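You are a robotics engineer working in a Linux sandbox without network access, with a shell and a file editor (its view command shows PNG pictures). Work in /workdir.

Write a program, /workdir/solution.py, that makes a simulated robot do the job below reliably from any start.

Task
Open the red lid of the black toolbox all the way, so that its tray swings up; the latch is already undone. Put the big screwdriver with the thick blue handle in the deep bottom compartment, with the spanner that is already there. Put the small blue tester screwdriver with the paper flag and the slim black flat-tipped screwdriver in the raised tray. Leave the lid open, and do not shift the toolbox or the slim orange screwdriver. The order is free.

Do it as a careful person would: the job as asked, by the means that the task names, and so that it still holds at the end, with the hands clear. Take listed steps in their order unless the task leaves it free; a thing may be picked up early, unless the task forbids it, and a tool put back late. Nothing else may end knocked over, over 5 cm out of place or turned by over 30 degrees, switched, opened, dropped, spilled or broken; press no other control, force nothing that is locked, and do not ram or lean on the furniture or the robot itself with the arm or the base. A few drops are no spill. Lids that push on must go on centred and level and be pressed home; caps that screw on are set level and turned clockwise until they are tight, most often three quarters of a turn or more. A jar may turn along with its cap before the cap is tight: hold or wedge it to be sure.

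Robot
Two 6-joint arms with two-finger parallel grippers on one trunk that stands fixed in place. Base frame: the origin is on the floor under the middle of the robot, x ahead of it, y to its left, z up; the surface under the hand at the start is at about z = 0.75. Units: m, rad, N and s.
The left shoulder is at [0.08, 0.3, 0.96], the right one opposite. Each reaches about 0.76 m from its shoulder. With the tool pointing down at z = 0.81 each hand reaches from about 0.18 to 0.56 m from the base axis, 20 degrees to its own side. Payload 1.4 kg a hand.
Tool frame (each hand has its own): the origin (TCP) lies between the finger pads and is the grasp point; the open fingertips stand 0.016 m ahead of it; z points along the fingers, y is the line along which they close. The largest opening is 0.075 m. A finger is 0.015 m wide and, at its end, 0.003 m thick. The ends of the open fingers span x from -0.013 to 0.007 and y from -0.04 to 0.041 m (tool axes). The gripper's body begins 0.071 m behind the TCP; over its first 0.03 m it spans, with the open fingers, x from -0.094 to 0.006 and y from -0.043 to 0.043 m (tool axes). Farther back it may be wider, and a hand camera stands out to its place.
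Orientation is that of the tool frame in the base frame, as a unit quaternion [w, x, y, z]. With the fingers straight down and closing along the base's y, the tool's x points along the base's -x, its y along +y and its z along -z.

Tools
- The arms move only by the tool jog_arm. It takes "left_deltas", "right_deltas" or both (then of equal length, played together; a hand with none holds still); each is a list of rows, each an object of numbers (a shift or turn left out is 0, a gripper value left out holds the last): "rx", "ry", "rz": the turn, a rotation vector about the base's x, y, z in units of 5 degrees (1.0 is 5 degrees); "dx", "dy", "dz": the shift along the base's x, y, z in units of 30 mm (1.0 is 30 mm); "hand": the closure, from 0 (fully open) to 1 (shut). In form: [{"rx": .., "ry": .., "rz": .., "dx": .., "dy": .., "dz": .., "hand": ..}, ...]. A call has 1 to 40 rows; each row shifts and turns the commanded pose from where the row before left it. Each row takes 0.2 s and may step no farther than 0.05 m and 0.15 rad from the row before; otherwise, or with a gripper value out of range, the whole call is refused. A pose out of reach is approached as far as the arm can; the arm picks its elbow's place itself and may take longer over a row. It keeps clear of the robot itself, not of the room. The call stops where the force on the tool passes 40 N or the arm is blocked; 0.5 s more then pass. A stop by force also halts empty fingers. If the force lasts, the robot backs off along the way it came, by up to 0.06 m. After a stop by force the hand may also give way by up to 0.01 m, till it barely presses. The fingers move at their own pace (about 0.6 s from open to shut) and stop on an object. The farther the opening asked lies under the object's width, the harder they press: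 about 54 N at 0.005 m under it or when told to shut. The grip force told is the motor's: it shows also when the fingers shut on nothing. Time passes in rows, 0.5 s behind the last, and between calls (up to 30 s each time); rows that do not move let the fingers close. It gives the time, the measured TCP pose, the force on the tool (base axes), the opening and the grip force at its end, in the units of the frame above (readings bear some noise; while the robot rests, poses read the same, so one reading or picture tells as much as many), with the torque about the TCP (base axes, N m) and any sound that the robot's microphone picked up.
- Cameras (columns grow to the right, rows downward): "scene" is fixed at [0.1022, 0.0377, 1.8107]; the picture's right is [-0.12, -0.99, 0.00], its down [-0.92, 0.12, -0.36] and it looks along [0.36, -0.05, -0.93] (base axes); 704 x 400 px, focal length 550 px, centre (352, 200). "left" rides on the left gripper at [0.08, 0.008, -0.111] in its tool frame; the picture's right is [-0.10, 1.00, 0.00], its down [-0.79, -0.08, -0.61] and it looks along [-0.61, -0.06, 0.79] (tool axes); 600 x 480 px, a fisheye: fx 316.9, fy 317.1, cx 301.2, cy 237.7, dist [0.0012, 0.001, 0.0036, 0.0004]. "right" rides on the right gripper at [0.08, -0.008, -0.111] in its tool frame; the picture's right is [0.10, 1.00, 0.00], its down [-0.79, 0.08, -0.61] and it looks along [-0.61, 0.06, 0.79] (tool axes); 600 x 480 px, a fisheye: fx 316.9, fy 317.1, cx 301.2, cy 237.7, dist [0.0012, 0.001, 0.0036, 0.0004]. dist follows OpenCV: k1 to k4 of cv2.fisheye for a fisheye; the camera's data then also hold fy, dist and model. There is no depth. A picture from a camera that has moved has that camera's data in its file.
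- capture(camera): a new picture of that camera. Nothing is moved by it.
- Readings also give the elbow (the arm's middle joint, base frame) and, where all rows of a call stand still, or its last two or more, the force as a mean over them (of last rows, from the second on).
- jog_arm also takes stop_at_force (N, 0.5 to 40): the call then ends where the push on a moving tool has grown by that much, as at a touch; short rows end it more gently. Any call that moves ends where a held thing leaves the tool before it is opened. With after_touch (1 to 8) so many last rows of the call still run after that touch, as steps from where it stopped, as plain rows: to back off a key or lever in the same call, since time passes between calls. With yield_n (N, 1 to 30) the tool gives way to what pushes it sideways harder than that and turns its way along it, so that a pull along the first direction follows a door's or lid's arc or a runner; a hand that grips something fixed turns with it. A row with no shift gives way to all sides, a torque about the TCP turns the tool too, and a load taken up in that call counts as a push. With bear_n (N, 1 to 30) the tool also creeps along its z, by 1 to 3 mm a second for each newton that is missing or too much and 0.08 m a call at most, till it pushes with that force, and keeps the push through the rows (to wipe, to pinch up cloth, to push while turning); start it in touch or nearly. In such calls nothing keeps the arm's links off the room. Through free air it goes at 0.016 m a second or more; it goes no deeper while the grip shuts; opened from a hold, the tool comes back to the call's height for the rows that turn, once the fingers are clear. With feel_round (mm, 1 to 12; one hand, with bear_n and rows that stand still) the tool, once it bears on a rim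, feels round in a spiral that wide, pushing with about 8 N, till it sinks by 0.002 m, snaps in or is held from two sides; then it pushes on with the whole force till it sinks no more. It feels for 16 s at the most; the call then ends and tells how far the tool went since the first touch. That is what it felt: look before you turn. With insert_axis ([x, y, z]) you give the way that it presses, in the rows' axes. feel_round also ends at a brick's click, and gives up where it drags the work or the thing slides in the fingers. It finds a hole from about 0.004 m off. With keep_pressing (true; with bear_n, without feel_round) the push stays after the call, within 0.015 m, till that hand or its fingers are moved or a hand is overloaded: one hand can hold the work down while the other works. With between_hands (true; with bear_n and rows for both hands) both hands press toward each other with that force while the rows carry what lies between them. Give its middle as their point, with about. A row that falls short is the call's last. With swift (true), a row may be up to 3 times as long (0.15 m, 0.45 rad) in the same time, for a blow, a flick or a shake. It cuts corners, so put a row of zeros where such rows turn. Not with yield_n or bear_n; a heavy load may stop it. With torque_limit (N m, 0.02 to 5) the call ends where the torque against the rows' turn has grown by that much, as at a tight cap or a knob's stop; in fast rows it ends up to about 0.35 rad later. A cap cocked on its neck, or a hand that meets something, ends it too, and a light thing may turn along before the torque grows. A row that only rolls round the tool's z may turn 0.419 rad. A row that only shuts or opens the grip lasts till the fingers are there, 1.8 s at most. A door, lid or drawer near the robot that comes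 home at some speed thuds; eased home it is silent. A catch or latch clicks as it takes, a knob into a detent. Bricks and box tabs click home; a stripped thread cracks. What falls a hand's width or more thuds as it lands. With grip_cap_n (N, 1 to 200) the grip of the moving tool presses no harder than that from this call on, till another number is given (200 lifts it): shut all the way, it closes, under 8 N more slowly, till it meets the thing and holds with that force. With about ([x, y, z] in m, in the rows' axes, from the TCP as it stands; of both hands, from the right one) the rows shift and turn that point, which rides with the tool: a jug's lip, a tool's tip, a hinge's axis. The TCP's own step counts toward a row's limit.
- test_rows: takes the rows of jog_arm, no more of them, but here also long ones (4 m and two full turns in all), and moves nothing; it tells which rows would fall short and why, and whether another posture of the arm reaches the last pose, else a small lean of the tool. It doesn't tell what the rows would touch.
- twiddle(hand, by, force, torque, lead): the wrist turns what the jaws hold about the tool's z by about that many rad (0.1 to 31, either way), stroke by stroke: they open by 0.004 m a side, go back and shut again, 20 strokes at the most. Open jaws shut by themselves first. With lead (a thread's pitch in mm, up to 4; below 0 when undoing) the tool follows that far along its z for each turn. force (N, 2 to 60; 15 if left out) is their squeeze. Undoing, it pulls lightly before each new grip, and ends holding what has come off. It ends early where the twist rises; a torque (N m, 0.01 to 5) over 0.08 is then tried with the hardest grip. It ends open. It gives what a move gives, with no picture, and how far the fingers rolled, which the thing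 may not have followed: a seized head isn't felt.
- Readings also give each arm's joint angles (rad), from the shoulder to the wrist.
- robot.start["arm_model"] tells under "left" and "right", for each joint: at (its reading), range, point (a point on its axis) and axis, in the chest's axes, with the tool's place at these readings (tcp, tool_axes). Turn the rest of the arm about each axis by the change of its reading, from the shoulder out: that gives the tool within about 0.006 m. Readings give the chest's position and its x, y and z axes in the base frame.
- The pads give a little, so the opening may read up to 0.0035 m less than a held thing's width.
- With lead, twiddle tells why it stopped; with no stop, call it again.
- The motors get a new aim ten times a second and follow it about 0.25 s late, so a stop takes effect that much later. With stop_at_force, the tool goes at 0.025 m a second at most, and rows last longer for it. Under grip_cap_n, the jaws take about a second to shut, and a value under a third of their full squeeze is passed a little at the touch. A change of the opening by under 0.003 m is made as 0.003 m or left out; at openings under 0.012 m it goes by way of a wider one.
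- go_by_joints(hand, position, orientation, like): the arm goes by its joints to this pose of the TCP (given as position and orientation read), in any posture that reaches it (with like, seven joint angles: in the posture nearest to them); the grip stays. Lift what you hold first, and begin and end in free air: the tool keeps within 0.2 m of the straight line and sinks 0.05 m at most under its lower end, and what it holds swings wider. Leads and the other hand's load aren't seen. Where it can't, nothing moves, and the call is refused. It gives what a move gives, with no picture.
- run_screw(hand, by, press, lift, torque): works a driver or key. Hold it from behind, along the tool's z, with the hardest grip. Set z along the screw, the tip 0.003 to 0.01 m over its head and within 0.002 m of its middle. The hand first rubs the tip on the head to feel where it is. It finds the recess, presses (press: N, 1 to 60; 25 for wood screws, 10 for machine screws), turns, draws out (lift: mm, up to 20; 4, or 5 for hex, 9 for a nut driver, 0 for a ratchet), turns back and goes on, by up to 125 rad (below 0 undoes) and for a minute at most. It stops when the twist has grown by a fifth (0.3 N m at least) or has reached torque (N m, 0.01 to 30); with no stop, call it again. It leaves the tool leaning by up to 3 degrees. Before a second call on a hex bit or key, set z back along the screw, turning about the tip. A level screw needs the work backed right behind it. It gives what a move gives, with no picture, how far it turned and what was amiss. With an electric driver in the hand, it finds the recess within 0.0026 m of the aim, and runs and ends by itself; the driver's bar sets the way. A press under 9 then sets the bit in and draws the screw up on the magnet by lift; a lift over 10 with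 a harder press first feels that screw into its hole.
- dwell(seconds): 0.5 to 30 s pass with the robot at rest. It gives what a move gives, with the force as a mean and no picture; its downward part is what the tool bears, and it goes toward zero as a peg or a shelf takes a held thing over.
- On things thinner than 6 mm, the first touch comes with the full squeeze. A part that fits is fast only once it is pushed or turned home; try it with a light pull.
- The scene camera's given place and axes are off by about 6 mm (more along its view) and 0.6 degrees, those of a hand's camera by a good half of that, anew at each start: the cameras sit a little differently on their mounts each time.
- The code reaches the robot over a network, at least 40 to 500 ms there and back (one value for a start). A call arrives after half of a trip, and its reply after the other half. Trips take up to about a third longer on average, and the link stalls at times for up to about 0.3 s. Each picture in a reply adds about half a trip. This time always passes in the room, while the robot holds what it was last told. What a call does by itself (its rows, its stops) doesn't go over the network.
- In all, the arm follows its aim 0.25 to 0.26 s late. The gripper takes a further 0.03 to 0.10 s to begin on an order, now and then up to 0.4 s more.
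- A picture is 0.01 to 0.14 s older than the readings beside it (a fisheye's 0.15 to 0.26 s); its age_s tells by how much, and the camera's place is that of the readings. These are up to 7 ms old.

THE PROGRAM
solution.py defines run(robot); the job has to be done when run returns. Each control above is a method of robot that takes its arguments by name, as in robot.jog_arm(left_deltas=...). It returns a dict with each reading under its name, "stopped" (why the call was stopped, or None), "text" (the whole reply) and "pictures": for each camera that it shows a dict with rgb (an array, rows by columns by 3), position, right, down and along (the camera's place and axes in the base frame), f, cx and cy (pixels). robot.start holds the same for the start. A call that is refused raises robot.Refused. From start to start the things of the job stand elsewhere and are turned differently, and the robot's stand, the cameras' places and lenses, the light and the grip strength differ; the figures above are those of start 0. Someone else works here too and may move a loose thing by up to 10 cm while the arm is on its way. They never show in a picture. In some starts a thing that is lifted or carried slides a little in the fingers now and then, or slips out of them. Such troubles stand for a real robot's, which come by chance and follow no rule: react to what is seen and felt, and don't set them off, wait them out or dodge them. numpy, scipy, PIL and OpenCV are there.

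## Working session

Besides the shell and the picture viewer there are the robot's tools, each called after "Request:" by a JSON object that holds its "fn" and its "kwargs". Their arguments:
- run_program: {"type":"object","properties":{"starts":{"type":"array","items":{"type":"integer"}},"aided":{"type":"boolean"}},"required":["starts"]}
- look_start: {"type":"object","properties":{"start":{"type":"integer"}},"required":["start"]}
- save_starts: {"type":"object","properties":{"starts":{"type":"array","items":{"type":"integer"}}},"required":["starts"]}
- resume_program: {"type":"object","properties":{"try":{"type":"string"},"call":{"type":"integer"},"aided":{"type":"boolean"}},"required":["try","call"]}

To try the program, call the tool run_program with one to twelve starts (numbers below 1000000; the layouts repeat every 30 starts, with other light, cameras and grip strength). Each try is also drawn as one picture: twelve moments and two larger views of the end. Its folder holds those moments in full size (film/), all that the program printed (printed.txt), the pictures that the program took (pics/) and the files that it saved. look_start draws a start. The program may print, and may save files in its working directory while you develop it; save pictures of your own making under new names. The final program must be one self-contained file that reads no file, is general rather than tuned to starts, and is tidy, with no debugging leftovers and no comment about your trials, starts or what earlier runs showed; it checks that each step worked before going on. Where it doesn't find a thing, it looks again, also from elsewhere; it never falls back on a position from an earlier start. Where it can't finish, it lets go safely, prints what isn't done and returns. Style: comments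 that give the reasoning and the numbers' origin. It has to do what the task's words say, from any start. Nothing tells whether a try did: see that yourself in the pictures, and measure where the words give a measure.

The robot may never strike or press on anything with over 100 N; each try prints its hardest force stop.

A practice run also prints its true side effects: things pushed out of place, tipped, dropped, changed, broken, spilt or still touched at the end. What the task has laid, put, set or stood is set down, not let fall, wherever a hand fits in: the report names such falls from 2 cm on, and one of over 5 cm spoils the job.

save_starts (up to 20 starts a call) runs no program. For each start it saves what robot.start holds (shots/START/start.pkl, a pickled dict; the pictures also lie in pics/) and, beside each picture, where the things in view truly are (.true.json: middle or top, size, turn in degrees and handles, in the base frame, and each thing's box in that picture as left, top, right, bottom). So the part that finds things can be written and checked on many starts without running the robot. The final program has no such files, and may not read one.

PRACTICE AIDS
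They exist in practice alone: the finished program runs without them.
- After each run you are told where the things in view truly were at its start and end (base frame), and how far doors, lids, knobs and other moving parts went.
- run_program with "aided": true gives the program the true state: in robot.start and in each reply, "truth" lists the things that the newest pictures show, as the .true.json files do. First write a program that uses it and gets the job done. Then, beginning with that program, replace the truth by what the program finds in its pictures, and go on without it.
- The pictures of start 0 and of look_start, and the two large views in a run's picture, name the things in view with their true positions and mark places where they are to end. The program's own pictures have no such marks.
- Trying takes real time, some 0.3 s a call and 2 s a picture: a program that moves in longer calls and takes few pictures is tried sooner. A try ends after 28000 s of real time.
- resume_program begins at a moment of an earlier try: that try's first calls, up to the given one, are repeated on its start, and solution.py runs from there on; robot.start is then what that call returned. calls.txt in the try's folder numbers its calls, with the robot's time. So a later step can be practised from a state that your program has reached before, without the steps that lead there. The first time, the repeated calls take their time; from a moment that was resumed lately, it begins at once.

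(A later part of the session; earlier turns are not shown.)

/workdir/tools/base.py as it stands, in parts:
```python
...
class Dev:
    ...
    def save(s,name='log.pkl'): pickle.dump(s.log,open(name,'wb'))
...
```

View /tmp/m.png

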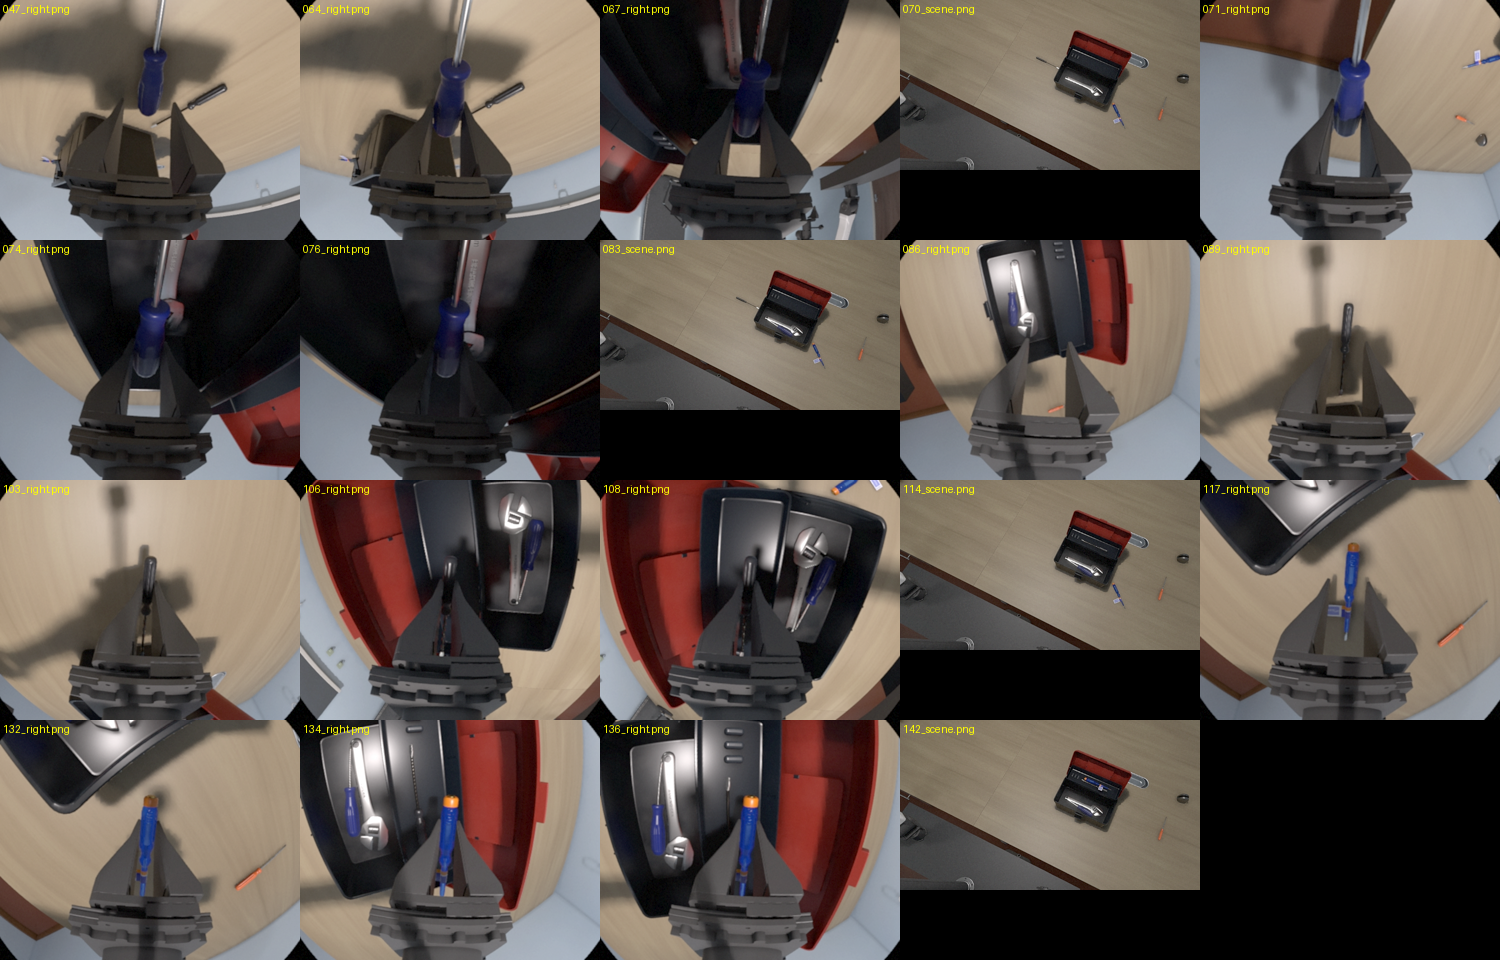

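```bash
cd /workdir && python3 - <<'P'
from PIL import Image, ImageDraw
fs=['runs/048_start676013/pics/181_right.png','runs/048_start676013/pics/203_right.png','runs/047_start631489/pics/114_right.png','runs/047_start631489/pics/167_right.png']
W=Image.new('RGB',(1200,960))
for i,f in enumerate(fs):
    im=Image.open(f).convert('RGB').point(lambda v:int(255*(v/255)**0.6))
    ImageDraw.Draw(im).text((3,3),f[5:],fill=(255,255,0)); W.paste(im,((i%2)*600,(i//2)*480))
W.save('/tmp/m.png')
P
```

```text
(no output)
```

View /tmp/m.png

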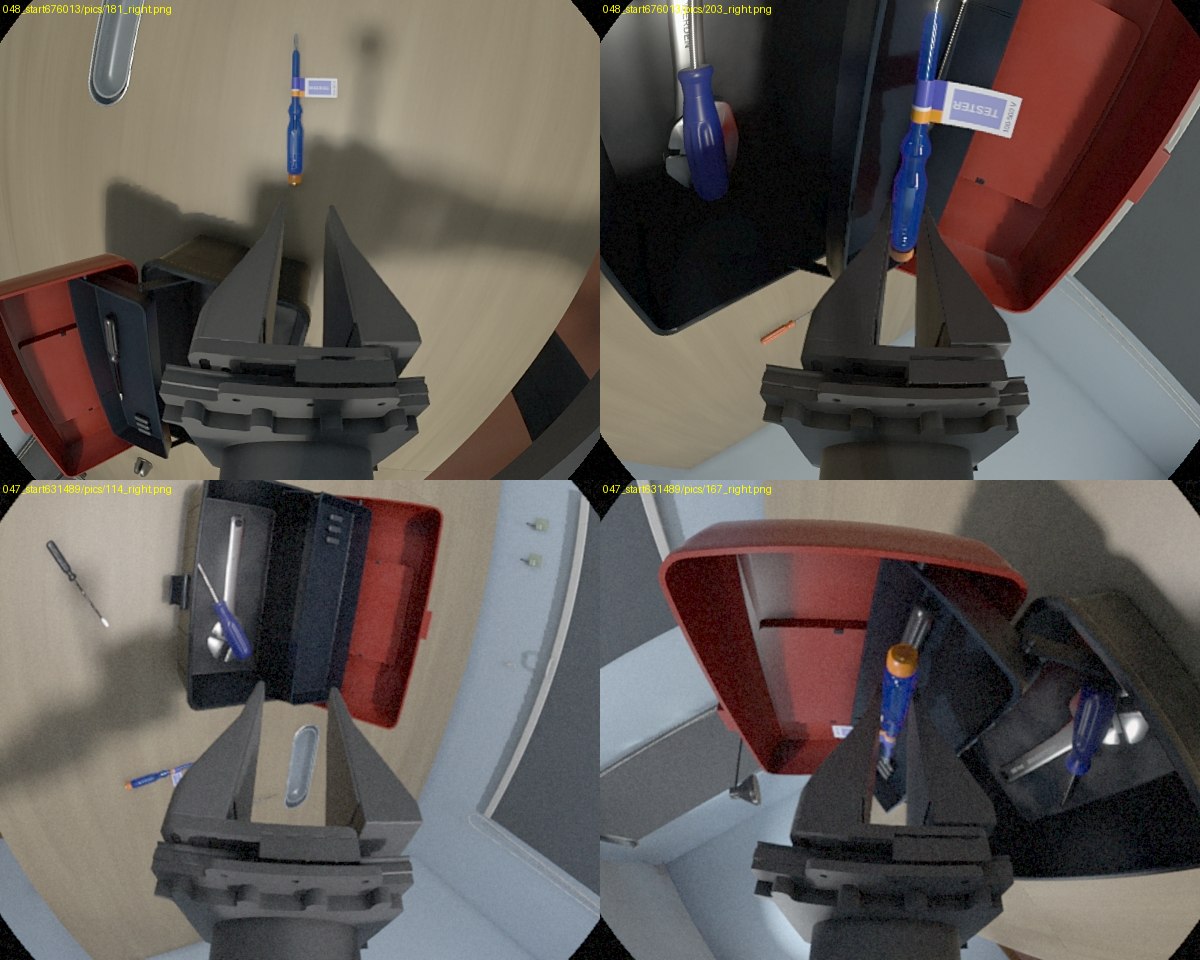

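```bash
cd /workdir && md5sum solution.py runs/045_start420000/solution.py runs/047_start631489/solution.py runs/048_start742799/solution.py && python3 -m py_compile solution.py && rm -rf __pycache__ && grep -nE "^(import|from) " solution.py; echo '--- file use / leftovers:'; grep -nE "\bopen\(|pickle|json|truth|np\.load|imread|imwrite|TODO|debug|start [0-9]|layout|trial|earlier run" solution.py; echo '--- prints:'; grep -n "print(" solution.py; echo '--- longest line:'; awk '{ if (length>m) m=length } END {print m}' solution.py; sed -n 1,60p solution.py; echo '--- printed in the last 30 clean tries:'; cat runs/04[578]_*/printed.txt | sort | uniq -c
```

```text
acef8a10c520780a3e8980bbfa183e97  solution.py
acef8a10c520780a3e8980bbfa183e97  runs/045_start420000/solution.py
acef8a10c520780a3e8980bbfa183e97  runs/047_start631489/solution.py
acef8a10c520780a3e8980bbfa183e97  runs/048_start742799/solution.py
9:from contextlib import suppress
10:from copy import copy
11:from dataclasses import dataclass
12:from itertools import product
14:import cv2
15:import numpy as np
16:from scipy.interpolate import BSpline
17:from scipy.ndimage import map_coordinates
18:from scipy.optimize import minimize
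19:from scipy.spatial import ConvexHull
20:from scipy.spatial.transform import Rotation
--- file use / leftovers:
--- prints:
1602:            print(f'Setback: {setback}.')
1612:        print(f'Not done: {"; ".join(undone)}.')
1614:        print('Done: the lid is open and the screwdrivers are in their places.')
--- longest line:
120
"""Opens the toolbox and stows three screwdrivers in it.

The arms' readings are off by millimetres and degrees, and the box is so light that a finger drags it. So the box
itself serves as the calibration target: every picture of it refines one estimate of the box's place and of the arms'
and cameras' errors. Grasps, places and paths are then planned against a model of the box and the hands.

Lengths are in metres and angles in radians, except in tables that are marked as mm.
"""
from contextlib import suppress
from copy import copy
from dataclasses import dataclass
from itertools import product

import cv2
import numpy as np
from scipy.interpolate import BSpline
from scipy.ndimage import map_coordinates
from scipy.optimize import minimize
from scipy.spatial import ConvexHull
from scipy.spatial.transform import Rotation

MM, DEG = 0.001, np.pi / 180
TABLE = 0.75
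UP = np.array([0.0, 0.0, 1.0])


class Setback(Exception):
    """A step did not work out; the job goes on with a fresh look."""


# ---------------------------------------------------------------------------------------------------------- geometry
# These helpers take single values or stacks of them alike.

def turn(axis, angle):
    """Rotation about the x (0), y (1) or z (2) axis."""
    i, j = (axis + 1) % 3, (axis + 2) % 3
    R = np.zeros(np.shape(angle) + (3, 3))
    R[..., axis, axis] = 1
    R[..., i, i] = R[..., j, j] = np.cos(angle)
    R[..., j, i] = np.sin(angle)
    R[..., i, j] = -np.sin(angle)
    return R


def spin(vector):
    return Rotation.from_rotvec(vector).as_matrix()


def rotvec(R):
    return Rotation.from_matrix(R).as_rotvec()


def apply(R, v):
    return (R @ np.asarray(v)[..., None])[..., 0]


def vec(*parts):
    """Joins components, single or stacked, into vectors."""
    return np.stack(np.broadcast_arrays(*parts), -1).astype(float)

--- printed in the last 30 clean tries:
     30 Done: the lid is open and the screwdrivers are in their places.
      2 Setback: no way was found to carry the slim black screwdriver.
      1 Setback: the toolbox is not where it was expected.
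```

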